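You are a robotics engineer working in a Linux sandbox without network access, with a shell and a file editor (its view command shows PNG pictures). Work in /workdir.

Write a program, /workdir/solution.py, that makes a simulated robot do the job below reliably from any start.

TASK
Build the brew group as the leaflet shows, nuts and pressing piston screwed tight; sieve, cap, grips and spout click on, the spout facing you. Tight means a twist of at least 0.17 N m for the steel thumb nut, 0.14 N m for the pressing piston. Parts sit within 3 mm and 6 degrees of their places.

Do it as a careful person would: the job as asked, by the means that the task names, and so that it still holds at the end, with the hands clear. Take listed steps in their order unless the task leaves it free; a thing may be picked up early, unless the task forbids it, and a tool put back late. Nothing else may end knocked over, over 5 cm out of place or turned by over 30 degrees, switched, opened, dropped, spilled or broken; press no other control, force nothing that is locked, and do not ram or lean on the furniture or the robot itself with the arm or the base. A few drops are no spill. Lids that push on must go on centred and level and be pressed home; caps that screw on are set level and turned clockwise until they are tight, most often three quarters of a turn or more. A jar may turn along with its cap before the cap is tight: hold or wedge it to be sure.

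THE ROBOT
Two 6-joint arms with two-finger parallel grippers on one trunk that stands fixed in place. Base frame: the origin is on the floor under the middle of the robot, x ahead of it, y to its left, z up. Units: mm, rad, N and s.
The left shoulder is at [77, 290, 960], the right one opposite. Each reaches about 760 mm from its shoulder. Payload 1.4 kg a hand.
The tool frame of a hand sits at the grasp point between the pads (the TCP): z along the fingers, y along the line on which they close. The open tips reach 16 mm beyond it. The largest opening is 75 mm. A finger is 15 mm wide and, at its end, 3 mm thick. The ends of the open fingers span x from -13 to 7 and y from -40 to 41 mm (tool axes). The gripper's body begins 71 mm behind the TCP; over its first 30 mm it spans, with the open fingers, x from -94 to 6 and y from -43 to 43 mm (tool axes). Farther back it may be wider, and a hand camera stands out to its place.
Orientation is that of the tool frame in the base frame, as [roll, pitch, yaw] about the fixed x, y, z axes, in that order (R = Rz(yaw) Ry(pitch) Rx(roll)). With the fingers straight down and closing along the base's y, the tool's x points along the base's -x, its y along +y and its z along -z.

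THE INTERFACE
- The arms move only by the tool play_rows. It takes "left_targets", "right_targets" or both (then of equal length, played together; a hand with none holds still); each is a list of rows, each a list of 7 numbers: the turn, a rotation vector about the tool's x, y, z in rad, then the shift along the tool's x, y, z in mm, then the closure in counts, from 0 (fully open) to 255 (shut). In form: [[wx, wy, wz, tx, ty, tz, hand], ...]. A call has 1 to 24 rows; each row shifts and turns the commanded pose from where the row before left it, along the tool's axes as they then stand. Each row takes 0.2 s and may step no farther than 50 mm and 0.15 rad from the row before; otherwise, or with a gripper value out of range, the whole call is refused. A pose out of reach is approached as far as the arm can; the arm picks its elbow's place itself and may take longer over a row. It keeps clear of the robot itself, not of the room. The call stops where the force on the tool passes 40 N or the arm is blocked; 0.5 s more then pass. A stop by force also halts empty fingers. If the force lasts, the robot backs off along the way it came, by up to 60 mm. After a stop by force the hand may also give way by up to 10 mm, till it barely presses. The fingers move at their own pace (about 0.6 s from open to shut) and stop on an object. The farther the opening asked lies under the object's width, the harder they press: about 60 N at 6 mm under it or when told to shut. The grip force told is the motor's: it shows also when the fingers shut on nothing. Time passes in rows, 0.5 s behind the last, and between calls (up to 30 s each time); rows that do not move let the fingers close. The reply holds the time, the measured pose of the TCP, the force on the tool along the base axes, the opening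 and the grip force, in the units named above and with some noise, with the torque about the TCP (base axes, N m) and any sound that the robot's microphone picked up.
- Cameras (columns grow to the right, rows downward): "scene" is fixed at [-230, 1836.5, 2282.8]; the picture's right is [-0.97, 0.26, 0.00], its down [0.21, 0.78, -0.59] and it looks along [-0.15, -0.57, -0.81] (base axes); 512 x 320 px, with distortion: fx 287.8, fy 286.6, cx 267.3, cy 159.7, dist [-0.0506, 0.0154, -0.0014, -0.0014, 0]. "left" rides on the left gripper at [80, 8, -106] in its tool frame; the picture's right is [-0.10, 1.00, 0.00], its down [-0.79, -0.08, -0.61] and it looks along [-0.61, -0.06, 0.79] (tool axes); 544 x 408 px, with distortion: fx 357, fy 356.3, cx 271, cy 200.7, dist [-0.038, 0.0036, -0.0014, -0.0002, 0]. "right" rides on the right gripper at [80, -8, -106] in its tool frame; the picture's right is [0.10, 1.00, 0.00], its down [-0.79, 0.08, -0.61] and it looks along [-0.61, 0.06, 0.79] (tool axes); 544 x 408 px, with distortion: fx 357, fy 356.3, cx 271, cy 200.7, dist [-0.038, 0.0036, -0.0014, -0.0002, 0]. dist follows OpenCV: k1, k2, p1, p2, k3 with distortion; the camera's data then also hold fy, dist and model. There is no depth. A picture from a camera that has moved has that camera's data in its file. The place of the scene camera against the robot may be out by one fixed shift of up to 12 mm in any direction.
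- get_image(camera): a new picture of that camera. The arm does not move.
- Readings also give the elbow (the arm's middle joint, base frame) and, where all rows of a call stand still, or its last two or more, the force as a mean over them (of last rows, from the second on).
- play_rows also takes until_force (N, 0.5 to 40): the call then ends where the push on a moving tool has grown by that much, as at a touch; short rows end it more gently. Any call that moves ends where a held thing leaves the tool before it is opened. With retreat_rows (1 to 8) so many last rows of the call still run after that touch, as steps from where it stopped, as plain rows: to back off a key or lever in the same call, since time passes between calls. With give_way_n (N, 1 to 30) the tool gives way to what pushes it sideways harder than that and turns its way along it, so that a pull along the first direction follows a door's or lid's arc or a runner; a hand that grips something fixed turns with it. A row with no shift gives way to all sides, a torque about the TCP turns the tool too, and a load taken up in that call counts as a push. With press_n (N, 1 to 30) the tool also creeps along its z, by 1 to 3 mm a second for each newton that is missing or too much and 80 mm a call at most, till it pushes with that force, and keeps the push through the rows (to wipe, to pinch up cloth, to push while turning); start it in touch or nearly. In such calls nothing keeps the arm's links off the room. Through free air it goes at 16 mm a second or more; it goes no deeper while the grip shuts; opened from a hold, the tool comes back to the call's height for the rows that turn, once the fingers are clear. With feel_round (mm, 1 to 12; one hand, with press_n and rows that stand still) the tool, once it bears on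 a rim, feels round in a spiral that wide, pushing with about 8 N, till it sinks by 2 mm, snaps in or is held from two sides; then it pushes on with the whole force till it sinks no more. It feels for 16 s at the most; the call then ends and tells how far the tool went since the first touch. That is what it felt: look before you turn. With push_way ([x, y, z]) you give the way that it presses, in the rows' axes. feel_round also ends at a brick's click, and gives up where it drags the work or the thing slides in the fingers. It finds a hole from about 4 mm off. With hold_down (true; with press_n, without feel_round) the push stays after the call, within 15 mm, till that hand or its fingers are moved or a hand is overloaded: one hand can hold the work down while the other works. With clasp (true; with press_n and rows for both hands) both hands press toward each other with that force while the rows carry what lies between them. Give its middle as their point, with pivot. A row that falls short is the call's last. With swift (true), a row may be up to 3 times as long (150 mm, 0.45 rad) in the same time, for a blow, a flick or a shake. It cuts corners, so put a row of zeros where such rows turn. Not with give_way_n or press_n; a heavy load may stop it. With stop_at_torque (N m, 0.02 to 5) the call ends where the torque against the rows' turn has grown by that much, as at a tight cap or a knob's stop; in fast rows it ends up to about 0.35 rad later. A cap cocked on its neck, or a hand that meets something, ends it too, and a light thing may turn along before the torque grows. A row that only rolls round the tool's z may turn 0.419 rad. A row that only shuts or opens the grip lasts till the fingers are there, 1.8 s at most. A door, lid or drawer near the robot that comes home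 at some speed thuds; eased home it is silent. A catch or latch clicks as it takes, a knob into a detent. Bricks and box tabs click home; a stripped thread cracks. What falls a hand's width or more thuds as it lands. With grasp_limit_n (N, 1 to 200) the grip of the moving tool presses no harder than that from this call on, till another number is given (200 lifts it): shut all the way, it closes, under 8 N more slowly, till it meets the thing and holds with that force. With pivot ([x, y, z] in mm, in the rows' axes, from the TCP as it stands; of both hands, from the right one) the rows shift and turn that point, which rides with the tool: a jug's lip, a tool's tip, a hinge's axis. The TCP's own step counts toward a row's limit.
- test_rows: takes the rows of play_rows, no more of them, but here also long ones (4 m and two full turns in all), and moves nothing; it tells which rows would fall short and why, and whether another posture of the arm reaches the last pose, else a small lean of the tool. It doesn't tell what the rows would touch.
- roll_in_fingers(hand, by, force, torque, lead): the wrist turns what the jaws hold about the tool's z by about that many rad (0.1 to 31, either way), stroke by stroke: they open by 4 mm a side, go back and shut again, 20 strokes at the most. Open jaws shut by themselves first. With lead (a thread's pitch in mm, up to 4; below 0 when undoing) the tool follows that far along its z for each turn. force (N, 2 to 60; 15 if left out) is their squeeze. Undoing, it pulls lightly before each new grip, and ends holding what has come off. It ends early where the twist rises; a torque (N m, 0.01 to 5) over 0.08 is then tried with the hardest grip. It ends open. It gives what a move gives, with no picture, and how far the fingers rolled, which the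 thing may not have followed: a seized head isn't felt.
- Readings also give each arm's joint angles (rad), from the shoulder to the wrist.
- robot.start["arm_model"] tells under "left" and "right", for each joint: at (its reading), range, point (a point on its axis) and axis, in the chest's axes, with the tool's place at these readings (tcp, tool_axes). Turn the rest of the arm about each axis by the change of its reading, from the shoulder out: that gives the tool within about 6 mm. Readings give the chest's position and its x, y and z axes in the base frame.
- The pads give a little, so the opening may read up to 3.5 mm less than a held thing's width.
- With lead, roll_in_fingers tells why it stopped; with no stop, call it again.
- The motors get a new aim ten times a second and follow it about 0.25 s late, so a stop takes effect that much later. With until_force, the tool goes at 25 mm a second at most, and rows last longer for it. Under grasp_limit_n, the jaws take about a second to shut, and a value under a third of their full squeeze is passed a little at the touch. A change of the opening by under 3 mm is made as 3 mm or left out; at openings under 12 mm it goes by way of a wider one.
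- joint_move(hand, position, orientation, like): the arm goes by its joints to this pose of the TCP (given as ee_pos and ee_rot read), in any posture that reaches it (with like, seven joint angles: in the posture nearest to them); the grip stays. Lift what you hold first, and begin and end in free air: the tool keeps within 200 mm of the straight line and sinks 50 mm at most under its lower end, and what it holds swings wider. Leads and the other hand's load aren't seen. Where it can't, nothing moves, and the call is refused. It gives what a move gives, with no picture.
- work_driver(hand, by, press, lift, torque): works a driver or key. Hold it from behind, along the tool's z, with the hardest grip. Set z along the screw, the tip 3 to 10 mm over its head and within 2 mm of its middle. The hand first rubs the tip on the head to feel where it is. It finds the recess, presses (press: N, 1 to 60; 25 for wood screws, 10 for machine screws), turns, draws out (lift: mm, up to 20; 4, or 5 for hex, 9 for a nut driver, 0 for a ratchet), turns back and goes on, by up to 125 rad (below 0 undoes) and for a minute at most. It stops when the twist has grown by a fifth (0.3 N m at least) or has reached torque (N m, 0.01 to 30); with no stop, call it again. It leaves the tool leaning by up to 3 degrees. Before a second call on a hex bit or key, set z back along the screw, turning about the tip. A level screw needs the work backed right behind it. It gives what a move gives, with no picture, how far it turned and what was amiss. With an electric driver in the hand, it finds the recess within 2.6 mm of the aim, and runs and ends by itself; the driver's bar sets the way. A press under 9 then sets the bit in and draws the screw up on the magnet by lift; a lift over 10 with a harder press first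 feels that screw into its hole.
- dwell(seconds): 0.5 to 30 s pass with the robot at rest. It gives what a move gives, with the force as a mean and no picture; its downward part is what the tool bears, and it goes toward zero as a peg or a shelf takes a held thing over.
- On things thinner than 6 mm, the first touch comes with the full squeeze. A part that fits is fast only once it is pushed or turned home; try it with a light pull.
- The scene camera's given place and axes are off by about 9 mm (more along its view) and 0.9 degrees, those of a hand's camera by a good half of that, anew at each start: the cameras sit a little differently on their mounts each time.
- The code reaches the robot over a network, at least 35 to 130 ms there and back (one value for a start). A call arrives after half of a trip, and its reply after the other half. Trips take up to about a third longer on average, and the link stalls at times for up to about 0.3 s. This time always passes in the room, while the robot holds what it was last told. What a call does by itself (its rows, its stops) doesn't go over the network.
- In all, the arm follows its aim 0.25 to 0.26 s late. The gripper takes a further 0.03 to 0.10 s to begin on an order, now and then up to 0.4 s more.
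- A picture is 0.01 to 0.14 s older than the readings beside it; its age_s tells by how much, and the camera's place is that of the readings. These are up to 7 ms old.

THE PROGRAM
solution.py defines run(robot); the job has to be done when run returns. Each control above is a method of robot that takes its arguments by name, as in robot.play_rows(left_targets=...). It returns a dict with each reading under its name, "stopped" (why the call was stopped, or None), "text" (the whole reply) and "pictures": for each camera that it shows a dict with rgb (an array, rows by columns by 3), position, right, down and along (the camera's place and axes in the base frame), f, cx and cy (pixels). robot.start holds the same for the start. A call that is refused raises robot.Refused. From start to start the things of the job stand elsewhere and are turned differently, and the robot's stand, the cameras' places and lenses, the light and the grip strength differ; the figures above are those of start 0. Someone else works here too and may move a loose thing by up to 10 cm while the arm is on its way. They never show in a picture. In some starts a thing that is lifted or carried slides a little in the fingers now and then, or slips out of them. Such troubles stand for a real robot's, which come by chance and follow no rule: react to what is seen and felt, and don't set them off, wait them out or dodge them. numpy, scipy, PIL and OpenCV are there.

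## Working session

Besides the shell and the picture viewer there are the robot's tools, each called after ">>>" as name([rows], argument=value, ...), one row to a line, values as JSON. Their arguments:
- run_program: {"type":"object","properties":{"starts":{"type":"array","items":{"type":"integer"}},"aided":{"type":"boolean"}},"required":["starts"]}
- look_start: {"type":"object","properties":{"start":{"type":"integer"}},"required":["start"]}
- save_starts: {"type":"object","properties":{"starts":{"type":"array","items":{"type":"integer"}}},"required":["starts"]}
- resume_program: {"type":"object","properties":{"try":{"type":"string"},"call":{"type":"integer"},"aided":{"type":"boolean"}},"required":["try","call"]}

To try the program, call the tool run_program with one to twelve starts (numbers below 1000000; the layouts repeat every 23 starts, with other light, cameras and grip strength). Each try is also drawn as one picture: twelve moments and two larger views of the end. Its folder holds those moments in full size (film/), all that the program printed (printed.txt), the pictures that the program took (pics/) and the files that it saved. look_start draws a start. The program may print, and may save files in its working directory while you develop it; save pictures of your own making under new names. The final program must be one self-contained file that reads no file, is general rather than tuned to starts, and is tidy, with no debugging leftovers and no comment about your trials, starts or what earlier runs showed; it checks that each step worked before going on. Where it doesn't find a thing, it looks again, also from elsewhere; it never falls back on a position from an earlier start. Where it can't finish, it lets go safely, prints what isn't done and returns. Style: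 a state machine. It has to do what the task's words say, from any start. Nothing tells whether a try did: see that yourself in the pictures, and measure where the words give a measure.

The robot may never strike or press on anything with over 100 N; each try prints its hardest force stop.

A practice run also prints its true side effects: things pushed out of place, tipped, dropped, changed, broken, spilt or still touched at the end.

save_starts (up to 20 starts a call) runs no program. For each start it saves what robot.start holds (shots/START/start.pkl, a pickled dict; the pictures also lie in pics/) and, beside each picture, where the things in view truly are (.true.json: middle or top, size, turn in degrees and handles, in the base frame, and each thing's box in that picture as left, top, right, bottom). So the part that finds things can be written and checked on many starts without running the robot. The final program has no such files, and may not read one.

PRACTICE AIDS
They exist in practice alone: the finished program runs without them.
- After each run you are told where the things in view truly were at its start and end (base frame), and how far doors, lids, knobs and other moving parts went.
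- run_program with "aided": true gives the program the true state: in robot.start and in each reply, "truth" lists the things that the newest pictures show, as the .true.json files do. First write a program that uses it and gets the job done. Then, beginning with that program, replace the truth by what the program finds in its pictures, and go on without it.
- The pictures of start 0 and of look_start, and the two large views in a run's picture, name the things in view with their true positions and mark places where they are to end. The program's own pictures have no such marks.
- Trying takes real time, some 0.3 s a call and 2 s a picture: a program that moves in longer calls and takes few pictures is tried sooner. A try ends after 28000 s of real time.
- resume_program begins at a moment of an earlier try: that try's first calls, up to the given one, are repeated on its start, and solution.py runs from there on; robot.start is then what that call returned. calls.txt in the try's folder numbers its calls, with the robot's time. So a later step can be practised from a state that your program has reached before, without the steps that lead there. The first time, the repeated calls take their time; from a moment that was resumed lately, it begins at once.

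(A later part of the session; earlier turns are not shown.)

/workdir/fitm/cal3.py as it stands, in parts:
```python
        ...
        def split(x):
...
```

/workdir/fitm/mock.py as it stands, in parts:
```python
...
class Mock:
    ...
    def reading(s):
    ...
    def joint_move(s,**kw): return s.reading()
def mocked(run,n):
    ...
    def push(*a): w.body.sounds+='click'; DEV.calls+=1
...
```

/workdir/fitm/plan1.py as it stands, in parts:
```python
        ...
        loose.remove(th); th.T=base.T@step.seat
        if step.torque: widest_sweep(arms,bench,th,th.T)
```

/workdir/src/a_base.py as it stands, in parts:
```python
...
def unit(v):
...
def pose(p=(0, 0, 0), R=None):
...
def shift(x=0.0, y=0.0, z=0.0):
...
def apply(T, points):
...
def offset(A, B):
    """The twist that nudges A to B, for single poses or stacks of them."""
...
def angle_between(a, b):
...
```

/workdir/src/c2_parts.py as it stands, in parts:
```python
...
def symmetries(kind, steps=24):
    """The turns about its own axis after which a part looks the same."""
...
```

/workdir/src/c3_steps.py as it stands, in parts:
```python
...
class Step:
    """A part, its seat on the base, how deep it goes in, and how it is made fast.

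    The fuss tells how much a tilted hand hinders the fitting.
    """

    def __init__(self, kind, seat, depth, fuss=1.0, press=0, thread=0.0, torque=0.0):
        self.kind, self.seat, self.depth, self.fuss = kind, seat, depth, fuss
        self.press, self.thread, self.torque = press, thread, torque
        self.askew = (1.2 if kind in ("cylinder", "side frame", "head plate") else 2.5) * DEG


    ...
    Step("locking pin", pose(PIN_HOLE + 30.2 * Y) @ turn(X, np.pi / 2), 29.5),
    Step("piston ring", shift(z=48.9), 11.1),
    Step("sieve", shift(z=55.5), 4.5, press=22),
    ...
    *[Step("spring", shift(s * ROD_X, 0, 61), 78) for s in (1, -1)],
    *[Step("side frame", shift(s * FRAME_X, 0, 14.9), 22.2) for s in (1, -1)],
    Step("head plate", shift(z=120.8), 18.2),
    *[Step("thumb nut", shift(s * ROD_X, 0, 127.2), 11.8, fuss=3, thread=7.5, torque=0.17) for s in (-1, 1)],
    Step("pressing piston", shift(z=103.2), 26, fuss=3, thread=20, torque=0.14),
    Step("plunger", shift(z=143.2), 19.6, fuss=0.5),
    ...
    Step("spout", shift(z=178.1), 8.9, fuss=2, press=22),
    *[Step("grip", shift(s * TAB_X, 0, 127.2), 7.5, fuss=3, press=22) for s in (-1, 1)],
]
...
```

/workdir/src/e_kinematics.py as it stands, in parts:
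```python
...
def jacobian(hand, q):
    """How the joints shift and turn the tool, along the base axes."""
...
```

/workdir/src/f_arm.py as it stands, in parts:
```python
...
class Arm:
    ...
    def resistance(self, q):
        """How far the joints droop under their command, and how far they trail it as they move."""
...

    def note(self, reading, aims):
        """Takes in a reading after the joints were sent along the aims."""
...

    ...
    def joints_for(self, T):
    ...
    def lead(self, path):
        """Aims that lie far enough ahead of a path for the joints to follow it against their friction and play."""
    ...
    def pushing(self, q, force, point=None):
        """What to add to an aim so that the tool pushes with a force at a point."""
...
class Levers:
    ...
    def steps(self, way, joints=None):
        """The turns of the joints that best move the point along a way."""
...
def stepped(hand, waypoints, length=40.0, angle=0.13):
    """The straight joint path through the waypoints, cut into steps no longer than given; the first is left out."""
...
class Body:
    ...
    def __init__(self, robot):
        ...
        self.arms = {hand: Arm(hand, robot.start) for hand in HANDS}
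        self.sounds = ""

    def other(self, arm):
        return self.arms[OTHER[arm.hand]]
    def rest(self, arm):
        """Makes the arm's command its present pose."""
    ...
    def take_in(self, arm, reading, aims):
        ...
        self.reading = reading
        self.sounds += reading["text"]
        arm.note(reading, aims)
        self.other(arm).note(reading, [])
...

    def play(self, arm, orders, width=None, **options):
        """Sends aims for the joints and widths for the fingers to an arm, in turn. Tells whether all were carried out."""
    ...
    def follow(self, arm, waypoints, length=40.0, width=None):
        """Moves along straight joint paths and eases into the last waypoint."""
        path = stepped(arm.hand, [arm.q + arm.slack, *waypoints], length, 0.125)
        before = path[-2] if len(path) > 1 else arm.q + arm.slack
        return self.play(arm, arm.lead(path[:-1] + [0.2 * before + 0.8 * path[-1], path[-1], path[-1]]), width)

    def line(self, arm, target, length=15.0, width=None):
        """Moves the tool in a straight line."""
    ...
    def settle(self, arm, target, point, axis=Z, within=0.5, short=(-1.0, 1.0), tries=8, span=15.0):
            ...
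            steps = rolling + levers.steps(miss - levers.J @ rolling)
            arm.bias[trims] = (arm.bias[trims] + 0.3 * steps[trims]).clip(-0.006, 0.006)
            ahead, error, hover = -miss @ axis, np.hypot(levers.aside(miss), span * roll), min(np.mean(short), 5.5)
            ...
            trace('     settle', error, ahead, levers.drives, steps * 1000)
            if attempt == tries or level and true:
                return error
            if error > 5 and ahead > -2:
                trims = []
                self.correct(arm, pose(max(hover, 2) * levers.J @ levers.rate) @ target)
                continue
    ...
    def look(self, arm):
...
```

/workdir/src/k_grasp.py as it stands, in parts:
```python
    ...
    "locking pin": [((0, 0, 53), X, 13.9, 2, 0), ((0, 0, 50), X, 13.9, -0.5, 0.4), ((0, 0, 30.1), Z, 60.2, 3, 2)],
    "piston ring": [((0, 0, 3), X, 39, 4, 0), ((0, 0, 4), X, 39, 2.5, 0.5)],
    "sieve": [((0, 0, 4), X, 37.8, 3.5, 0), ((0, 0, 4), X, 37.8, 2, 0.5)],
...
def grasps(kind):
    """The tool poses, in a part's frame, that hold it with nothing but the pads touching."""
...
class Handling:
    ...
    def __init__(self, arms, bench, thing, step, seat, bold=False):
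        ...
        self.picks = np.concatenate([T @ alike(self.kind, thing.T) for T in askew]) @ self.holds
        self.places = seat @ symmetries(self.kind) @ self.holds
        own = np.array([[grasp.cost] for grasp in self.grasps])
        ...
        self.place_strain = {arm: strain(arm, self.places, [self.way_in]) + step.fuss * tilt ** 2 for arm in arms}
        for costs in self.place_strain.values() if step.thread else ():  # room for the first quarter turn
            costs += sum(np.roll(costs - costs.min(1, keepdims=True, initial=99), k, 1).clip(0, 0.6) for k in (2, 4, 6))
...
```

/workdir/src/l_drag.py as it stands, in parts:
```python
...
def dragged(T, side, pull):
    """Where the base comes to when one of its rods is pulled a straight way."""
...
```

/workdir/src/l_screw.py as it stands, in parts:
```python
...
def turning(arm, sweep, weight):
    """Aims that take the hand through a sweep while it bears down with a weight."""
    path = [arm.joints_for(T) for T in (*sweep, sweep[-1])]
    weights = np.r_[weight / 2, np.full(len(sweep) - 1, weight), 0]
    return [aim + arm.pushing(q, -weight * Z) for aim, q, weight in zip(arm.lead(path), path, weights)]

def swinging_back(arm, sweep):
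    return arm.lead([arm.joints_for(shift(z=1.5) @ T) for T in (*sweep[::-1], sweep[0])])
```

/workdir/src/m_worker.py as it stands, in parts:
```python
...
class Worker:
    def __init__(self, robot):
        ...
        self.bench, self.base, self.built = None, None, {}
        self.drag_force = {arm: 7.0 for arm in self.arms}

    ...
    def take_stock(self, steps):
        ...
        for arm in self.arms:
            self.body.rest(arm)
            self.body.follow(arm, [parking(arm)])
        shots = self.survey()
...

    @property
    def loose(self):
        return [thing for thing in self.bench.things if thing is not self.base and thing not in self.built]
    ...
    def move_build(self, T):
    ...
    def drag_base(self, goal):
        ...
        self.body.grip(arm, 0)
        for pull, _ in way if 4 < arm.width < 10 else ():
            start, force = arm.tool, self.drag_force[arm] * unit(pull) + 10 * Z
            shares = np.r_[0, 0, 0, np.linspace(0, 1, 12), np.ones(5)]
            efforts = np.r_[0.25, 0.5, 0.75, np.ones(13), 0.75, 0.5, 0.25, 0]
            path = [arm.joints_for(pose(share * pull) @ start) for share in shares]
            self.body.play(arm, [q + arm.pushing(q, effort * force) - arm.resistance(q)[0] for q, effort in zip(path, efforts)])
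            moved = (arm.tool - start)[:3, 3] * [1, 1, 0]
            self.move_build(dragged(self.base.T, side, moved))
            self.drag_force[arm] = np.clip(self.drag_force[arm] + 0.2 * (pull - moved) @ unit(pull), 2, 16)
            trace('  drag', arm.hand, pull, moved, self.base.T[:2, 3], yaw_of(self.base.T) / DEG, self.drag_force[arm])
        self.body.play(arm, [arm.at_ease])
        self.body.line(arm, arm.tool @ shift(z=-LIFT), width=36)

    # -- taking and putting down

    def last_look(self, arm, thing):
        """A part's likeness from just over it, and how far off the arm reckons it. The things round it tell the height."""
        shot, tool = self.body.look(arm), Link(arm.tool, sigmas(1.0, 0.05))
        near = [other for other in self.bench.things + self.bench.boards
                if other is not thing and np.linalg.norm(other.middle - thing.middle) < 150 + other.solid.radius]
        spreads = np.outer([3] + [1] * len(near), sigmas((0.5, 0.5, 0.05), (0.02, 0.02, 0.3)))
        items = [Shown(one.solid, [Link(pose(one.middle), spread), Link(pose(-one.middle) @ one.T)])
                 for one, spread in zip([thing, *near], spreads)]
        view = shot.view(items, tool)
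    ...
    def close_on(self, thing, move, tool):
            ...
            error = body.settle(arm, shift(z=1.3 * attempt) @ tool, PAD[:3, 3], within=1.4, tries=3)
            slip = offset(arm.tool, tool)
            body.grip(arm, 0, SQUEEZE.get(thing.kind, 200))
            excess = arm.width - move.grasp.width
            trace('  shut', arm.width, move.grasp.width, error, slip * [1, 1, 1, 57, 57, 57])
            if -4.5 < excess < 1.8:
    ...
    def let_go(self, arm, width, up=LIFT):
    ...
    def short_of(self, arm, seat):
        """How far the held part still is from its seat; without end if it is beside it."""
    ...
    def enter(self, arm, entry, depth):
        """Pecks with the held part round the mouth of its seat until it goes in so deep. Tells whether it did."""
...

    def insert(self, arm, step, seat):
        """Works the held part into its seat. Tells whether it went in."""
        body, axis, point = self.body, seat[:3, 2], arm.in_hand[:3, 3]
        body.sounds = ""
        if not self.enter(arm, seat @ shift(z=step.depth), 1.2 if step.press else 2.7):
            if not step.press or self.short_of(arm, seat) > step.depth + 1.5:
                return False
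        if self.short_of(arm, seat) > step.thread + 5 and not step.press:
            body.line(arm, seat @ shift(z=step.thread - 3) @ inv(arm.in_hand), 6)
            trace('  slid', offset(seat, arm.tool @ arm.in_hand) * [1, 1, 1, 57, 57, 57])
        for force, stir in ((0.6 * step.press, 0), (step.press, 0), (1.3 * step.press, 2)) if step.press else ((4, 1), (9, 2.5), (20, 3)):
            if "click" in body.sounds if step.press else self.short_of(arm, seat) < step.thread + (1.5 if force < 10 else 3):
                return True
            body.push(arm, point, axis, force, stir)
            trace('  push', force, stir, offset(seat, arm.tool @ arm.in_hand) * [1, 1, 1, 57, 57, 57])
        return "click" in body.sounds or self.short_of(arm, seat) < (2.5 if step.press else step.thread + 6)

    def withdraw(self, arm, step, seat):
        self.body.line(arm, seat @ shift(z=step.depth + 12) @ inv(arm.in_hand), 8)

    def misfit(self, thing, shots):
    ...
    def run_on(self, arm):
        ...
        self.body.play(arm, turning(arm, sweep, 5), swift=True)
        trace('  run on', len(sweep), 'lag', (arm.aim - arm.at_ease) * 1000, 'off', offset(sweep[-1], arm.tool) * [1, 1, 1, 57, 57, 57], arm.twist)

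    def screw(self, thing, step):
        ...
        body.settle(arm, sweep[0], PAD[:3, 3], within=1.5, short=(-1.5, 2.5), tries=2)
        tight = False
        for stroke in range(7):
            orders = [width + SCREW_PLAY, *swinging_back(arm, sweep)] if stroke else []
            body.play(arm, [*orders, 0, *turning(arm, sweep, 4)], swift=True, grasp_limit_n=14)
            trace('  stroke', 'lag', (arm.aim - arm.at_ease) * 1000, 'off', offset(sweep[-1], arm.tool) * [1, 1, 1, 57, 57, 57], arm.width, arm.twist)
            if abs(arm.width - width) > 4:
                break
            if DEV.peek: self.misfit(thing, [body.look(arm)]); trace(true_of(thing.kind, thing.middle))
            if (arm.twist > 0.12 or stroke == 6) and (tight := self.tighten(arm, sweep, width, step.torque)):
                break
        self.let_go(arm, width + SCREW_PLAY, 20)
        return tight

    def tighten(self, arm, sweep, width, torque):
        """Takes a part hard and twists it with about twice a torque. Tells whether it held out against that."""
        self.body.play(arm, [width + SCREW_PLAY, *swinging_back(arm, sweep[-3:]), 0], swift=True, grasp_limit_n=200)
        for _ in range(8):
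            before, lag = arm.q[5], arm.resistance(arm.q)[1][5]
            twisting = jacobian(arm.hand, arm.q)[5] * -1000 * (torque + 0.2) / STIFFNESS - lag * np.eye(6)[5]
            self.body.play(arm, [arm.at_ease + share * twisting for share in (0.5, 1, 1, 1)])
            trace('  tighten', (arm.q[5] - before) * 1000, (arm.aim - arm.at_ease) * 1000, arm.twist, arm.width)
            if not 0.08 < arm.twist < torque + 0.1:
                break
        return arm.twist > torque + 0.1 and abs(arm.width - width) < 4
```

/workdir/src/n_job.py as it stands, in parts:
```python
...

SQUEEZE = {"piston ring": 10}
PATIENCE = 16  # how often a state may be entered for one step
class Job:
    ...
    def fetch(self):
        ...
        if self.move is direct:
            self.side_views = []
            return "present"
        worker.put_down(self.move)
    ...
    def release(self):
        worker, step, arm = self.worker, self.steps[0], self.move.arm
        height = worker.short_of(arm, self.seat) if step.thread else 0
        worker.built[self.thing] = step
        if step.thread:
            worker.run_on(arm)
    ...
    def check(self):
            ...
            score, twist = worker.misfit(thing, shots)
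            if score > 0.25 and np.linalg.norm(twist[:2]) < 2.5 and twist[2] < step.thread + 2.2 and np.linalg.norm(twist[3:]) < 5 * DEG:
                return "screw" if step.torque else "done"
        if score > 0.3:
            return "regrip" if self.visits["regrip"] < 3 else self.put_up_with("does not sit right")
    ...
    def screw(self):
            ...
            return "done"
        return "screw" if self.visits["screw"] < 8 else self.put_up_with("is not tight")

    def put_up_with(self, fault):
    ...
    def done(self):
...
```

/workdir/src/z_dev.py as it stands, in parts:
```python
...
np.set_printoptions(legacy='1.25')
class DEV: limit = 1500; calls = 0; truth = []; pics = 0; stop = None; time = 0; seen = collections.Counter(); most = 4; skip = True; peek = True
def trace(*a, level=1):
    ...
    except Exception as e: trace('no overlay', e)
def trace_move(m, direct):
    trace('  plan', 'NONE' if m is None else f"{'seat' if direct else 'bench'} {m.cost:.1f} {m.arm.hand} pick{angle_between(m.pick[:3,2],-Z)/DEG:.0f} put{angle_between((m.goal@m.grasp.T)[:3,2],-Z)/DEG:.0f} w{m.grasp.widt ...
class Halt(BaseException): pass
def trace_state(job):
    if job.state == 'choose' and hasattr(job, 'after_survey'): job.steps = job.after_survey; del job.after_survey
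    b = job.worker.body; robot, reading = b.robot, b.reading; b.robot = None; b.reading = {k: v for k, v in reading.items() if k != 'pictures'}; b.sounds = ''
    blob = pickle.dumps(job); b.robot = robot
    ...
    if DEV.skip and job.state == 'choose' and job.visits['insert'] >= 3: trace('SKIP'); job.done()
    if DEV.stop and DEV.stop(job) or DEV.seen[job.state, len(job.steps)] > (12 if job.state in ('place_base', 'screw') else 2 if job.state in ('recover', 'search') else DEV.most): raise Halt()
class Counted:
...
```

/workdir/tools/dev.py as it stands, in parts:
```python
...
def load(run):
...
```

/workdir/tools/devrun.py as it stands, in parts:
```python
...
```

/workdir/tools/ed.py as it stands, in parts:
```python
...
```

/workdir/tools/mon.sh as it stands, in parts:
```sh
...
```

```bash
cd /workdir; cat fitm/sync.py; grep -E "==|plan" runs/025_start13/out.txt | sed -n 1,30p | cut -c1-70
```

```text
exec(open('/workdir/tools/dev.py').read())
st=pickle.load(open('/workdir/shots/0/start.pkl','rb')); A={h:Arm(h,st) for h in HANDS}
run,hand=sys.argv[1:3]; out=[]
for r in motion(run):
    n,h,q0,a0,aims,q1,held,stack=r[:8]
    if h==hand and 'travel' in stack and stack[-2]=='follow':
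        q=q0
        for aim in aims:
            d,f=A[h].resistance(aim); q=q.clip(aim+d-f,aim+d+f)
        e=jacobian(h,q1)@(q1-q); out.append('%d:%s'%(n,','.join('%d'%round(x) for x in e*[1,1,1,1e3,1e3,1e3])))
print('  '.join(out))
   0 == survey ejector piston cpu 1 wall 0 pics 0 t 0 rss 111
  68 == choose side frame cpu 100 wall 410 pics 28 t 162 rss 343
  68 == clear_way side frame cpu 100 wall 410 pics 28 t 162 rss 343
  84 == clear_way side frame cpu 105 wall 504 pics 31 t 228 rss 344
  84 == place_base side frame cpu 105 wall 504 pics 31 t 228 rss 344
  94 == place_base side frame cpu 107 wall 553 pics 32 t 256 rss 344
 106 == place_base side frame cpu 109 wall 608 pics 33 t 291 rss 344
 115 == place_base side frame cpu 110 wall 646 pics 34 t 312 rss 344
 124 == place_base side frame cpu 112 wall 686 pics 35 t 334 rss 344
 126 == choose side frame cpu 112 wall 692 pics 36 t 336 rss 344
 126 == fetch side frame cpu 112 wall 692 pics 36 t 336 rss 344
 126   plan seat 1.2 left pick40 put40 w6+20 [0. 0. 0.]
 135 == present side frame cpu 113 wall 720 pics 37 t 354 rss 344
 140 == insert side frame cpu 114 wall 748 pics 39 t 366 rss 344
 187 == release side frame cpu 115 wall 911 pics 39 t 451 rss 344
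 189 == check side frame cpu 115 wall 917 pics 39 t 454 rss 344
 191 == done side frame cpu 116 wall 920 pics 41 t 454 rss 344
 191 == choose side frame cpu 116 wall 920 pics 41 t 454 rss 344
 191 == fetch side frame cpu 116 wall 920 pics 41 t 454 rss 344
 191   plan seat 1.2 left pick40 put40 w6+20 [0. 0. 0.]
 201 == present side frame cpu 117 wall 951 pics 42 t 478 rss 344
 206 == insert side frame cpu 118 wall 979 pics 44 t 489 rss 345
 255 == present side frame cpu 118 wall 1200 pics 44 t 572 rss 345
 260 == insert side frame cpu 119 wall 1223 pics 46 t 580 rss 345
 311 == present side frame cpu 120 wall 1436 pics 46 t 665 rss 345
 316 == insert side frame cpu 121 wall 1458 pics 48 t 674 rss 345
 367 == recover side frame cpu 121 wall 1622 pics 48 t 758 rss 345
 378 == choose side frame cpu 123 wall 1667 pics 50 t 782 rss 345
 378 == fetch head plate cpu 123 wall 1667 pics 50 t 782 rss 345
 382   plan seat 3.6 right pick37 put40 w58+17 [0. 0. 0.]
```

```bash
cd /workdir; python3 fitm/sync.py 025_start13 left | cut -c1-1500
```

```text
43:-1,0,0,-3,-1,-2  45:0,0,-1,5,7,3  47:2,1,2,6,-22,-20  48:5,3,7,10,-26,2  50:-1,-3,0,1,4,-7  52:-3,-3,1,-6,-3,-6  54:1,1,0,7,-7,8  55:0,0,-1,2,1,0  88:-2,0,1,5,-2,3  95:-2,0,1,-2,1,-1  98:-2,0,1,5,2,-6  128:-1,0,1,-2,0,-4  136:-6,1,-2,17,7,-7  193:-2,1,3,4,-2,5  202:1,-4,2,-14,-4,2  375:-1,0,0,3,10,0  383:-1,-1,1,1,-2,-2  396:0,1,1,-2,-4,1  411:0,-1,0,5,3,0  422:0,-1,1,-2,0,-4  433:0,1,0,5,4,3  444:0,0,1,-2,0,0  452:-1,-1,0,-3,-1,-4  463:-1,1,1,2,-5,4  474:-1,1,-1,5,7,-3  490:-1,1,-3,11,9,-5  502:2,1,3,3,-15,-2  516:-1,1,-1,4,5,-5  524:0,1,0,-1,6,-1  544:-3,4,-2,5,11,2  545:0,2,1,-3,-1,3  554:-1,1,0,1,5,-1  580:-2,0,1,2,-3,0  588:4,1,0,7,-16,-4  598:-2,-1,1,5,2,-2  622:-1,0,0,6,8,-5  632:0,2,1,12,-9,7  636:1,1,0,3,1,2  640:0,0,1,-2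,-1,2  646:-2,-1,0,2,3,-2  650:1,-1,1,-1,-8,-7  654:-2,-2,1,-6,5,0
```

```bash
cd /workdir; cp -r src /tmp/src_027; cat > /tmp/e.py <<'E'
import sys; sys.path.insert(0,'/workdir/tools')
from ed import *
# arm
sub('f_','arm.bias[trims] = (arm.bias[trims] + 0.3 * steps[trims]).clip(-0.006, 0.006)','arm.bias[trims] = (arm.bias + 0.6 * steps - 0.3 * steps.clip(-0.005, 0.005))[trims].clip(-0.025, 0.025)')
sub('f_','''            if attempt == tries or level and true:
                return error
            if error > 5 and ahead > -2:
                trims = []
''','''            tilted = np.linalg.norm(offset(arm.tool, target)[3:5]) > 2.5 * DEG and attempt in (0, 1, 4)
            if attempt == tries or level and true and not tilted:
                return error
            if (error > 5 or tilted) and ahead > -2:
                trims = []
                if attempt:
                    self.rest(arm)
''')
sub('f_','''        path = stepped(arm.hand, [arm.q + arm.slack, *waypoints], length, 0.125)
''','''        path = stepped(arm.hand, [arm.q + arm.slack, *waypoints], length, 0.125)
        arm.bias = arm.bias.clip(-0.005, 0.005) if length > 20 else arm.bias
''')
sub('f_','''        self.sounds = ""

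    def other''','''        self.snapped = False

    def other''')
sub('f_','''        self.sounds += reading["text"]
''','''        self.snapped |= "snap" in reading["text"] or "click" in reading["text"]
''')
sub('z_',"; b.sounds = ''","")
cut('f_','''    @property
    def twist''','''    def note''','')
# steps
sub('c3','''    The fuss tells how much a tilted hand hinders the fitting.''','''    The fuss tells how much a tilted hand hinders the fitting. Some parts are still proud of their seats when let go.''')
sub('c3','press=0, thread=0.0, torque=0.0','press=0, proud=0.0, torque=0.0')
sub('c3','self.press, self.thread, self.torque = press, thread, torque','self.press, self.proud, self.torque = press, proud, torque')
sub('c3','shift(z=48.9), 11.1)','shift(z=48.9), 11.1, fuss=3, proud=8.5)')
sub('c3','14.9), 22.2)','14.9), 22.2, fuss=2)')
sub('c3','thread=7.5','proud=7.5')
cut('c3','    Step("pressing piston"','    *[Step("grip"','''    Step("pressing piston", shift(z=105.2), 24, fuss=3, proud=5, torque=0.14),
    Step("plunger", shift(z=145.2), 19.6, fuss=0.5),
    Step("cap", shift(z=165.2), 10, fuss=2, press=22),
    Step("spout", shift(z=180.1), 8.9, fuss=2, press=22),
''')
# grasps
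sub('k_','[((0, 0, 3), X, 39, 4, 0), ((0, 0, 4), X, 39, 2.5, 0.5)]','[((s * 16.6, 0, 5), X, 5.8, 0.9, 0) for s in (1, -1)]')
sub('k_','self.places = seat @ symmetries(self.kind) @ self.holds','self.places = seat @ shift(z=0 if step.torque else step.proud) @ symmetries(self.kind) @ self.holds')
sub('k_','if step.thread else ()','if step.torque else ()')
# drag
cut('m_','''        for pull, _ in way if 4 < arm.width''','''    # -- taking and putting down''','''        for pull, _ in way if 4 < arm.width < 10 else ():
            self.move_build(dragged(self.base.T, side, self.haul(arm, pull)))
        self.body.rest(arm)
        self.body.line(arm, arm.tool @ shift(z=-LIFT), width=36)

    def haul(self, arm, pull):
        """Pulls ever harder until the hand has come most of a way. Gives the way it came."""
        start, force, moved = arm.tool, 0.7 * self.drag_force, np.zeros(3)
        for attempt in range(4):
            shares = np.r_[0, 0, np.linspace(0, 1, int(np.linalg.norm(pull - moved) / 5) + 2), np.ones(4)]
            efforts = np.r_[0.33, 0.67, np.ones(len(shares) - 4), 0.5, 0]
            path = [arm.joints_for(pose(moved + share * (pull - moved)) @ start) for share in shares]
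            forces = np.outer(efforts, force * unit(pull - moved) + 10 * Z)
            self.body.play(arm, [aim + arm.pushing(q, push) for aim, q, push in zip(arm.lead(path), path, forces)])
            moved = (arm.tool - start)[:3, 3] * [1, 1, 0]
            left = (pull - moved) @ unit(pull)
            force = self.drag_force = np.clip(force + 0.12 * left + (left > 0.6 * np.linalg.norm(pull)), 1, 16)
            trace('  haul', arm.hand, pull, moved, force)
            if left < 2 + 0.15 * np.linalg.norm(pull):
                break
        return moved

''')
sub('m_','self.drag_force = {arm: 7.0 for arm in self.arms}','self.drag_force = 4.0')
sub('m_','''            slip = offset(arm.tool, tool)
''','''            if thing.kind == "piston ring":  # the inner finger comes to rest on the ring's peg
                body.push(arm, PAD[:3, 3], Z, 3)
            slip = offset(arm.tool, tool)
''')
sub('m_','''        self.body.play(arm, [arm.at_ease])
        if arm.held:''','''        self.body.rest(arm)
        if arm.held:''')
cut('m_','''    def insert(self''','''    def withdraw''','''    def insert(self, arm, step, seat):
        """Works the held part into its seat. Tells whether it went in."""
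        body, axis, point = self.body, seat[:3, 2], arm.in_hand[:3, 3]
        if step.kind == "piston ring":  # it goes on as far as the finger in it lets it, and drops from there
            return self.enter(arm, seat @ shift(z=step.depth), min(apply(inv(arm.in_hand), TIP * Z)[2], 3.3) - 2)
        if not self.enter(arm, seat @ shift(z=step.depth), 1.2 if step.press else 2.7):
            if not step.press or self.short_of(arm, seat) > step.depth + 1.5:
                return False
        if self.short_of(arm, seat) > step.proud + 5 and not step.press:
            body.line(arm, seat @ shift(z=step.proud - 3) @ inv(arm.in_hand), 6)
            trace('  slid', offset(seat, arm.tool @ arm.in_hand) * [1, 1, 1, 57, 57, 57])
        for force, stir in ((0.5 * step.press, 1.5), (step.press, 0), (1.4 * step.press, 2)) if step.press else ((4, 1), (9, 2.5), (20, 3)):
            if body.snapped if step.press else self.short_of(arm, seat) < step.proud + (1.5 if force < 10 else 3):
                return True
            body.push(arm, point, axis, force, stir)
            trace('  push', force, stir, offset(seat, arm.tool @ arm.in_hand) * [1, 1, 1, 57, 57, 57])
        return self.short_of(arm, seat) < (step.depth - 2.5 if step.press else step.proud + 6) or bool(step.press and body.snapped)

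''')
cut('m_','''        tight = False
        for stroke''',None,'''        tight = False
        for stroke in range(8):
            body.play(arm, [width + SCREW_PLAY, *swinging_back(arm, sweep), 0] if stroke else [0], swift=True, grasp_limit_n=15)
            if abs(arm.width - width) > 4:
                break
            free = body.play(arm, turning(arm, sweep, 4), swift=True, stop_at_torque=0.2)
            trace('  stroke', free, 'off', offset(sweep[-1], arm.tool) * [1, 1, 1, 57, 57, 57], arm.width, body.reading[arm.hand + "_ft_torque"])
            stiff = not free or abs(body.reading[arm.hand + "_ft_torque"][2]) > 0.1
            if DEV.peek: self.misfit(thing, [body.look(arm)]); trace(true_of(thing.kind, thing.middle))
            body.rest(arm)
            if (stiff or stroke == 7) and (tight := self.tighten(arm, sweep, width, step.torque)):
                break
        self.let_go(arm, width + SCREW_PLAY, 20)
        return tight

    def tighten(self, arm, sweep, width, torque):
        """Takes a part hard and twists it with well over a torque. Tells whether it held out against that."""
        self.body.play(arm, [width + SCREW_PLAY, *swinging_back(arm, sweep, 2), 0], swift=True, grasp_limit_n=200)
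        for _ in range(2 if abs(arm.width - width) < 4 else 0):
            before, lag = arm.q[5], arm.resistance(arm.q)[1][5]
            twisting = jacobian(arm.hand, arm.q)[5] * -1000 * (torque + 0.2) / STIFFNESS - lag * np.eye(6)[5]
            self.body.play(arm, [arm.at_ease + share * twisting for share in (0.5, 1, 1, 1)])
            trace('  tighten', (arm.q[5] - before) * 1000, (arm.aim - arm.at_ease) * 1000, self.body.reading[arm.hand + "_ft_torque"], arm.width)
            if before - arm.q[5] < 0.012:
                return True
        return False
''')
sub('m_',", 57, 57, 57], arm.twist)",", 57, 57, 57])")
cut('l_s','def swinging_back',None,'''def swinging_back(arm, sweep, most=99):
    """Aims that take the hand back from where it is in a sweep, by so many of its poses."""
    here = np.linalg.norm(offset(arm.tool, np.array(sweep))[:, 3:], axis=1).argmin()
    back = sweep[max(here - most, 0):max(here, 1)][::-1]
    return arm.lead([arm.joints_for(shift(z=1.5) @ T) for T in back + 2 * back[-1:]])


''')
sub('l_s','''(*sweep, sweep[-1])]
    weights = np.r_[weight / 2, np.full(len(sweep) - 1, weight), 0]''','''sweep + 2 * sweep[-1:]]
    weights = np.r_[weight / 2, np.full(len(sweep) - 1, weight), 0, 0]''')
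# job
sub('n_','SQUEEZE = {"piston ring": 10}','SQUEEZE = {"piston ring": 12}')
sub('n_','''            self.side_views = []
            return "present"''','''            self.side_views, worker.body.snapped = [], False
            return "present"''')
sub('n_','''self.seat) if step.thread else 0''','''self.seat) if step.torque else 0''')
sub('n_','''        if step.thread:''','''        if step.torque:''')
sub('n_','''            if score > 0.25 and np.linalg.norm(twist[:2]) < 2.5 and twist[2] < step.thread + 2.2 and np.linalg.norm(twist[3:]) < 5 * DEG:
                return "screw" if step.torque else "done"
''','''            low = twist[2] < 2.2 + (step.proud if step.torque else 0)
            if score > 0.25 and low and np.linalg.norm(twist[:2]) < 2.5 and np.linalg.norm(twist[3:]) < 5 * DEG:
                if step.press and not worker.body.snapped:
                    return "regrip" if self.visits["regrip"] < 2 else self.put_up_with("has not clicked")
                return "screw" if step.torque else "done"
''')
sub('n_','self.visits["screw"] < 8','self.visits["screw"] < 10')
sub('z_','peek = True','peek = False')
E
python3 /tmp/e.py; grep -n "thread\|\.sounds\|\.twist" src/*.py | cut -c1-150; cat > /tmp/t.py <<'E'
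exec(open('/workdir/tools/devrun.py').read())
print([(round(angle_between(g.T[:3,2],-Z)/DEG),apply(g.T,TIP*Z).round(1)) for g in grasps('piston ring')])
E
python3 /tmp/t.py; (ALL=1 python3 fitm/plan1.py 2 | grep -E "^[0-9]|piston|NONE|\|"; ) 2>&1 | tail
```

```text
src/m_worker.py:467:        """Turns a part that has just been set on its thread as far as the hand can, so that the thread takes."""
src/m_worker.py:480:        """Turns a part down its thread with a light grip that slips in the end, then tightens it. Tells whether it is tight."""
[(50, array([16.6, -1.2,  5. ])), (40, array([16.6, -1.2,  4.8])), (30, array([16.6, -1.2,  4.6])), (20, array([16.6, -1.1,  4.4])), (10, array([16.6, -1. ,  4.3])), (160, array([16.6,  1.1,  5.6])), (50, array([-16.6,  -1.2,   5. ])), (40, array([-16.6,  -1.2,   4.8])), (30, array([-16.6,  -1.2,   4.6])), (20, array([-16.6,  -1.1,   4.4])), (10, array([-16.6,  -1. ,   4.3])), (0, array([-16.6,  -0.8,   4.1])), (160, array([-16.6,   1.1,   5.6]))]
2 [370.   74.8]
  piston L1 2.2 l pick1 put0 w6+20 1.2s
  head p L6 4.0 r pick34 put30 w58+7 0.9s | 4.4 r pick24 put30 w58+7 [560.  28. 744.] L10 3.0s
  spout L0 NONE 0.0s | 1.9 r pick0 put0 w16+20 [ 492. -231.  748.] L0 0.5s
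  grip L0 3.1 r pick30 put30 w30+20 0.2s | 2.6 r pick0 put0 w30+20 [ 504. -272.  748.] L0 3.0s
```

```bash
cd /workdir; ls fitm/[SD]*.pkl | tr '\n' ' '; echo; ls runs | tr '\n' ' '; echo; ls shots | tr '\n' ' '; python3 - <<'E'
import json,glob
for s in range(23):
    T={}
    for f in glob.glob(f'/workdir/shots/{s}/**/*.true.json',recursive=True):
        d=json.load(open(f)); d=d if isinstance(d,list) else d.get('things',d)
        for t in d: T[t['name'],tuple(t['centre'])]=t
    if not T: continue
    print(s, '; '.join(f"{t['name'].split()[-1][:5] if 'piston' not in t['name'] else t['name'][:4]} {t['centre'][0]:.0f},{t['centre'][1]:.0f}"+(f" T{t['tilt']:.0f}" if t.get('tilt',0)>3 else '') for t in T.values() if t['name'] in('head plate','locking pin','cylinder') or t.get('tilt',0)>3 or (t['centre'][0]>690 and any(k in t['name'] for k in('piston','nut','plung','cap','spout','grip')))))
E
```

```text
fitm/D0.pkl fitm/D1.pkl fitm/D2.pkl fitm/D3.pkl fitm/D4.pkl fitm/D5.pkl fitm/D6.pkl fitm/D7.pkl fitm/D8.pkl fitm/D9.pkl fitm/S0.pkl fitm/S1.pkl fitm/S2.pkl fitm/S3.pkl fitm/S4.pkl fitm/S5.pkl fitm/S6.pkl fitm/S7.pkl fitm/S8.pkl fitm/S9.pkl 
002_start1 003_start0 004_start1 005_start1 005_start2 005_start3 005_start4 006_start1 006_start12 006_start3 006_start5 006_start8 007_start1 007_start12 007_start14 007_start16 007_start7 007_start9 008_start12 009_start1 010_start1 011_start1 012_start1 012_start7 013_start1 014_start0 014_start1 014_start2 014_start3 014_start4 014_start5 014_start6 014_start7 014_start8 014_start9 015_start1 015_start4 016_start1 017_start1 017_start10 017_start16 017_start17 018_start1 018_start10 018_start16 018_start17 019_start17 020_start1 020_start12 020_start16 021_start1 021_start12 021_start16 022_start12 023_start10 023_start16 023_start8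 024_start1 024_start2 024_start3 024_start4 025_start10 025_start12 025_start13 025_start16 025_start4 025_start5 025_start7 026_start10 026_start16 026_start4 026_start5 027_start10 027_start12 027_start16 027_start4 027_start5 
0 1 10 11 12 13 14 15 16 17 18 19 2 3 4 5 6 7 8 9 0 pin 341,305; plate 594,-229 T9; plung 348,-74 T90
1 pin 346,317 T90; plate 626,-251 T16
2 pin 369,316; plate 587,-111 T6
3 pin 513,503; plate 609,-97 T7; spout 372,-22 T90
4 pin 381,345; plate 583,-81 T11
5 pin 319,390; plate 541,-90; cap 267,-75 T131; grip 305,19 T21
6 pin 518,552; plate 592,-90
7 pin 670,256; plate 591,-140
8 pin 611,178; plate 634,-164 T10; grip 327,-246 T90
9 ejec 325,537 T65; pin 411,406; plate 561,-241
10 plate 601,-230
11 pin 411,322; plate 698,-184 T16; grip 639,-25 T90
12 pin 328,263 T13; plate 591,-290; plung 736,-328
13 pin 674,343 T120; plate 633,-101 T7
14 pin 393,250; plate 615,-291 T10
15 pin 587,390; plate 635,-233; grip 497,-138 T27
16 pin 397,236; plate 649,-150 T17
17 pin 385,356; plate 628,-228 T4
18 pin 310,282; plate 586,-254 T10
19 plate 686,-280 T10; cap 376,-294 T85
```

```bash
cd /workdir; cat > /tmp/e.py <<'E'
import sys; sys.path.insert(0,'/workdir/tools')
from ed import *
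sub('z_','''def trace_move(m, direct):
''','''def trace_move(m, direct):
    DEV.cant = m is None
''')
sub('z_','peek = False','peek = False; cant = False')
sub('z_','''    if DEV.stop and''','''    if DEV.skip and DEV.cant:
        DEV.cant = False; trace('SKIP')
        if job.steps[0].kind == 'head plate': raise Halt()
        job.state = job.done()
    if DEV.stop and''')
E
python3 /tmp/e.py; cat > solution.py <<'E'
exec(open('/workdir/tools/devrun.py').read())
def run(robot):
    DEV.limit=4200
    dev_run(robot)
E
cp solution.py tools/stub.py; head -40 fitm/mock.py | cut -c1-200; timeout 250 python3 fitm/mock.py 025_start10 2>&1 | tail -5; pgrep -f mon.sh; cat tools/o.sh
```

```text
exec(open('/workdir/tools/devrun.py').read())
class Mock:
    class Refused(Exception): pass
    def __init__(s,w): s.w=w; s.q={a.hand:a.q.copy() for a in w.arms}; s.T={a.hand:forward(a.hand,a.aim) for a in w.arms}; s.width={a.hand:a.width for a in w.arms}; s.t=0; s.obj=10
    def reading(s):
        r=dict(text='',stopped=None,time=s.t)
        for h,q in s.q.items(): sd=SIDE[h]; r.update({h+'_joint angles':[-sd*q[0],q[1],0,q[2],q[3],sd*q[4]+np.pi/2,sd*q[5]],h+'_ee_pos':forward(h,q)[:3,3],h+'_gripper_width':s.width[h],h+'_contact_for
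        return r
    def play_rows(s,swift=False,grasp_limit_n=None,**kw):
        (k,rows),=kw.items(); h=k.split('_')[0]; a=s.w.body.arms[h]; assert len(rows)<=24
        for r in rows:
            assert np.linalg.norm(r[:3])<=.15*(3 if swift else 1) and np.linalg.norm(r[3:6])<=50*(3 if swift else 1)
            s.T[h]=nudge(s.T[h],np.r_[r[3:6],r[:3]]); aim=inverse(h,s.T[h])+RANDOM.normal(0,.0015,6); d,f=a.resistance(aim); e=aim+d-s.q[h]
            s.q[h]=np.where(abs(e)>1.15*f,aim+d-np.sign(e)*f,s.q[h]); s.t+=.2; s.width[h]=75*(1-r[6]/255) if r[6]<255 else s.obj-1.5
        return s.reading()
    def joint_move(s,**kw): return s.reading()
def mocked(run,n):
    job=ck(run,n); w=job.worker; m=Mock(w); w.body.robot=Counted(m); DEV.t0=time.time(); DEV.limit=1e9
    for a in w.arms: a.__dict__.setdefault('bias',np.zeros(6))
    w.bench.holders=np.concatenate([apply(b.T,HOLDERS[b.kind].cloud) for b in w.bench.boards])
    job.visits,job.faults,job.seat,job.steps=collections.Counter(),[],None,list(STEPS)
    class S:
        def __init__(s,arm): s.arm=arm; s.camera=arm.tool@arm.mount; DEV.calls+=1; DEV.pics+=1
    w.body.look=S; w.measure=lambda shots,holder=None,free=None:({t:.6 for t in [w.base,*w.built]+([holder.held] if holder else [])},{a:np.eye(4) for a in w.arms})
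    def last(arm,th): return .6,np.zeros(3)
    w.last_look=last; co=w.close_on
    def close(th,mv,tool): m.obj=mv.grasp.width; return co(th,mv,tool)
    w.close_on=close
    def insp(th):
        s=w.view_of(th,160+1.2*th.solid.radius,w.arms); w.view_of(th,160+1.2*th.solid.radius,w.arms,[s]); return True
    w.inspect=insp; w.search=lambda steps:None
    def lab(): m.obj=8; w.view_of(w.base,270,[a for a in w.arms if not a.held])
    w.look_at_base=lab; sc=w.screw; pd=w.put_down
    def put(mv):
        th=mv.arm.held; pd(mv); up=mv.goal[2,:3]
        c=[u for r in rests(th.kind) for u in alike(th.kind,r)[:,2,:3]] if th.kind in NOT_ROUND else [(r@S_)[2,:3]*f for r in rests(th.kind) for S_ in symmetries(th.kind,360) for f in ([[1,1,1],[1,-1,
        u=max(c,key=lambda u:u@up); mid=apply(mv.goal,th.solid.middle); th.T=pose(mid,swing(mv.goal[:3,:3]@u,Z))@pose(-mid)@mv.goal; th.T=shift(z=(w.bench.ground(th.cloud)-th.cloud[:,2]).max())@th.T
    w.put_down=put
    def screw(th,st): sc(th,st); th.T=w.seat_of(st); return True
    w.screw=screw; DEV.peek=False; w.drag_force={a:0 for a in w.arms}; db=w.drag_base
                             ~~~~~~^^^^^^^^^^^^^^^^
  File "/workdir/fitm/mock.py", line 18, in mocked
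    job=ck(run,n); w=job.worker; m=Mock(w); w.body.robot=Counted(m); DEV.t0=time.time(); DEV.limit=1e9
  File "<string>", line 114, in ck
FileNotFoundError: [Errno 2] No such file or directory: '/workdir/runs/025_start10/ck0042.pkl'
6992
#!/bin/bash
# usage: o.sh run [from-call] [n lines]
awk -v a=${2:-43} '($1+0>=a || $1 !~ /^[0-9]+$/)' /workdir/runs/$1/out.txt | grep -v "settle\|^  File\|^    [a-z~^(]\|^   *[~^]\|Traceback\|== choose\|== fit\|  drag\|== release\|== place_base" | sed 's/, / /g; s/   */ /g' | cut -c1-200 | head -${3:-200}
```

```bash
cd /workdir; sed -i 's/w.drag_force={a:0 for a in w.arms}/w.drag_force=0.1/' fitm/mock.py; sed -n '41,70p' fitm/mock.py | cut -c1-260; sed -n 7p fitm/mock.py | cut -c190-300
```

```text
    def drag(g): w.drag_force={a:.3 for a in w.arms}; db(g); w.move_build(g)
    w.drag_base=drag
    def push(*a): w.body.sounds+='click'; DEV.calls+=1
    w.body.push=push
    return job
trace_motion=lambda *a:None; true_in=lambda *a:''
def trace_state(job): trace('==',job.state,job.steps[0].kind if job.steps else '',f'cpu {time.process_time():.0f} pics {DEV.pics} t {DEV.time:.0f}')
if __name__=='__main__': mocked(sys.argv[1],42).run()
contact_force':0,h+'_ft_torque':0})
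```

```bash
cd /workdir; python3 - <<'E'
s=open('fitm/mock.py').read()
s=s.replace("w.drag_force={a:.3 for a in w.arms}","w.drag_force=.3").replace("w.body.sounds+='click'","w.body.snapped=True").replace("_ft_torque':0","_ft_torque':[0,0,0]")
s=s.replace("mocked(sys.argv[1],42)","mocked(sys.argv[1],int(sorted(glob.glob(f'/workdir/runs/{sys.argv[1]}/ck*'))[1][-8:-4]))")
open('fitm/mock.py','w').write(s)
E
timeout 280 python3 fitm/mock.py 025_start10 > /tmp/m.txt 2>&1; grep -c . /tmp/m.txt; grep -E "Trouble|Error|plan" /tmp/m.txt | head -40 | cut -c1-90; tail -4 /tmp/m.txt
```

```text
31
AttributeError: 'Body' object has no attribute 'snapped'
  File "/workdir/src/f_arm.py", line 194, in take_in
    self.snapped |= "snap" in reading["text"] or "click" in reading["text"]
    ^^^^^^^^^^^^
AttributeError: 'Body' object has no attribute 'snapped'
```

```bash
cd /workdir; sed -i "s/    job.visits,job.faults/    w.body.snapped=False; job.visits,job.faults/" fitm/mock.py; timeout 280 python3 fitm/mock.py 025_start10 > /tmp/m.txt 2>&1; grep -c . /tmp/m.txt; grep -E "Trouble|Error|plan" /tmp/m.txt | head -40 | cut -c1-70; tail -4 /tmp/m.txt
```

```text
1133
  38   plan seat 1.4 left pick21 put20 w30+20 [0. 0. 0.]
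 185   plan seat 1.4 left pick20 put20 w30+20 [0. 0. 0.]
 302   plan seat 1.4 left pick20 put20 w30+20 [0. 0. 0.]
 380   plan seat 1.9 left pick42 put48 w14+20 [0. 0. 0.]
 488   plan seat 1.9 left pick42 put48 w14+20 [0. 0. 0.]
 636   plan seat 1.9 left pick42 put48 w14+20 [0. 0. 0.]
 739   plan seat 1.9 left pick42 put48 w14+20 [0. 0. 0.]
 885   plan seat 1.9 left pick42 put48 w14+20 [0. 0. 0.]
1013   plan seat 1.9 left pick42 put48 w14+20 [0. 0. 0.]
The cap is not fitted.
The spout is not fitted.
The grip is not fitted.
The grip is not fitted.
```

```bash
cd /workdir; python3 - <<'E'
s=open('fitm/mock.py').read()
s=s.replace("def joint_move(s,**kw): return s.reading()","def joint_move(s,hand,position,orientation): s.T[hand]=pose(position,Rotation.from_euler('xyz',orientation).as_matrix()); return s.reading()")
open('fitm/mock.py','w').write(s)
E
timeout 280 python3 fitm/mock.py 025_start10 > /tmp/m.txt 2>&1; grep -c . /tmp/m.txt; grep -E "Trouble|Error|plan" /tmp/m.txt | head -40 | cut -c1-70; tail -4 /tmp/m.txt
```

```text
287
  37   plan seat 1.4 left pick21 put20 w30+20 [0. 0. 0.]
  60   plan seat 1.9 left pick42 put48 w14+20 [0. 0. 0.]
 116   plan seat 2.3 left pick0 put0 w6+20 [0. 0. 0.]
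 133   plan seat 1.1 left pick10 put10 w38+20 [0. 0. 0.]
 157   plan seat 0.2 left pick10 put10 w52+20 [0. 0. 0.]
 178   plan seat 0.9 left pick10 put10 w13+20 [0. 0. 0.]
 198   plan seat 0.7 left pick10 put10 w13+20 [0. 0. 0.]
 216   plan seat 1.8 left pick30 put30 w6+20 [0. 0. 0.]
 237   plan seat 1.0 left pick0 put0 w52+20 [0. 0. 0.]
 261   plan seat 2.3 right pick20 put20 w58+17 [0. 0. 0.]
 285   plan seat 0.5 right pick10 put10 w25+20 [0. 0. 0.]
ValueError: too many values to unpack (expected 1)
  File "/workdir/fitm/mock.py", line 10, in play_rows
    (k,rows),=kw.items(); h=k.split('_')[0]; a=s.w.body.arms[h]; assert len(rows)<=24
    ^^^^^^^^^
ValueError: too many values to unpack (expected 1)
```

```bash
cd /workdir; sed -i 's/grasp_limit_n=None,\*\*kw/grasp_limit_n=None,stop_at_torque=None,**kw/' fitm/mock.py; timeout 280 python3 fitm/mock.py 025_start10 > /tmp/m.txt 2>&1; grep -E "Trouble|Error" /tmp/m.txt | head; tail -2 /tmp/m.txt; cat solution.py
```

```text
 563 == finish  cpu 34 pics 105 t 767
The brew group is built.
exec(open('/workdir/tools/devrun.py').read())
def run(robot):
    DEV.limit=4200
    dev_run(robot)
```

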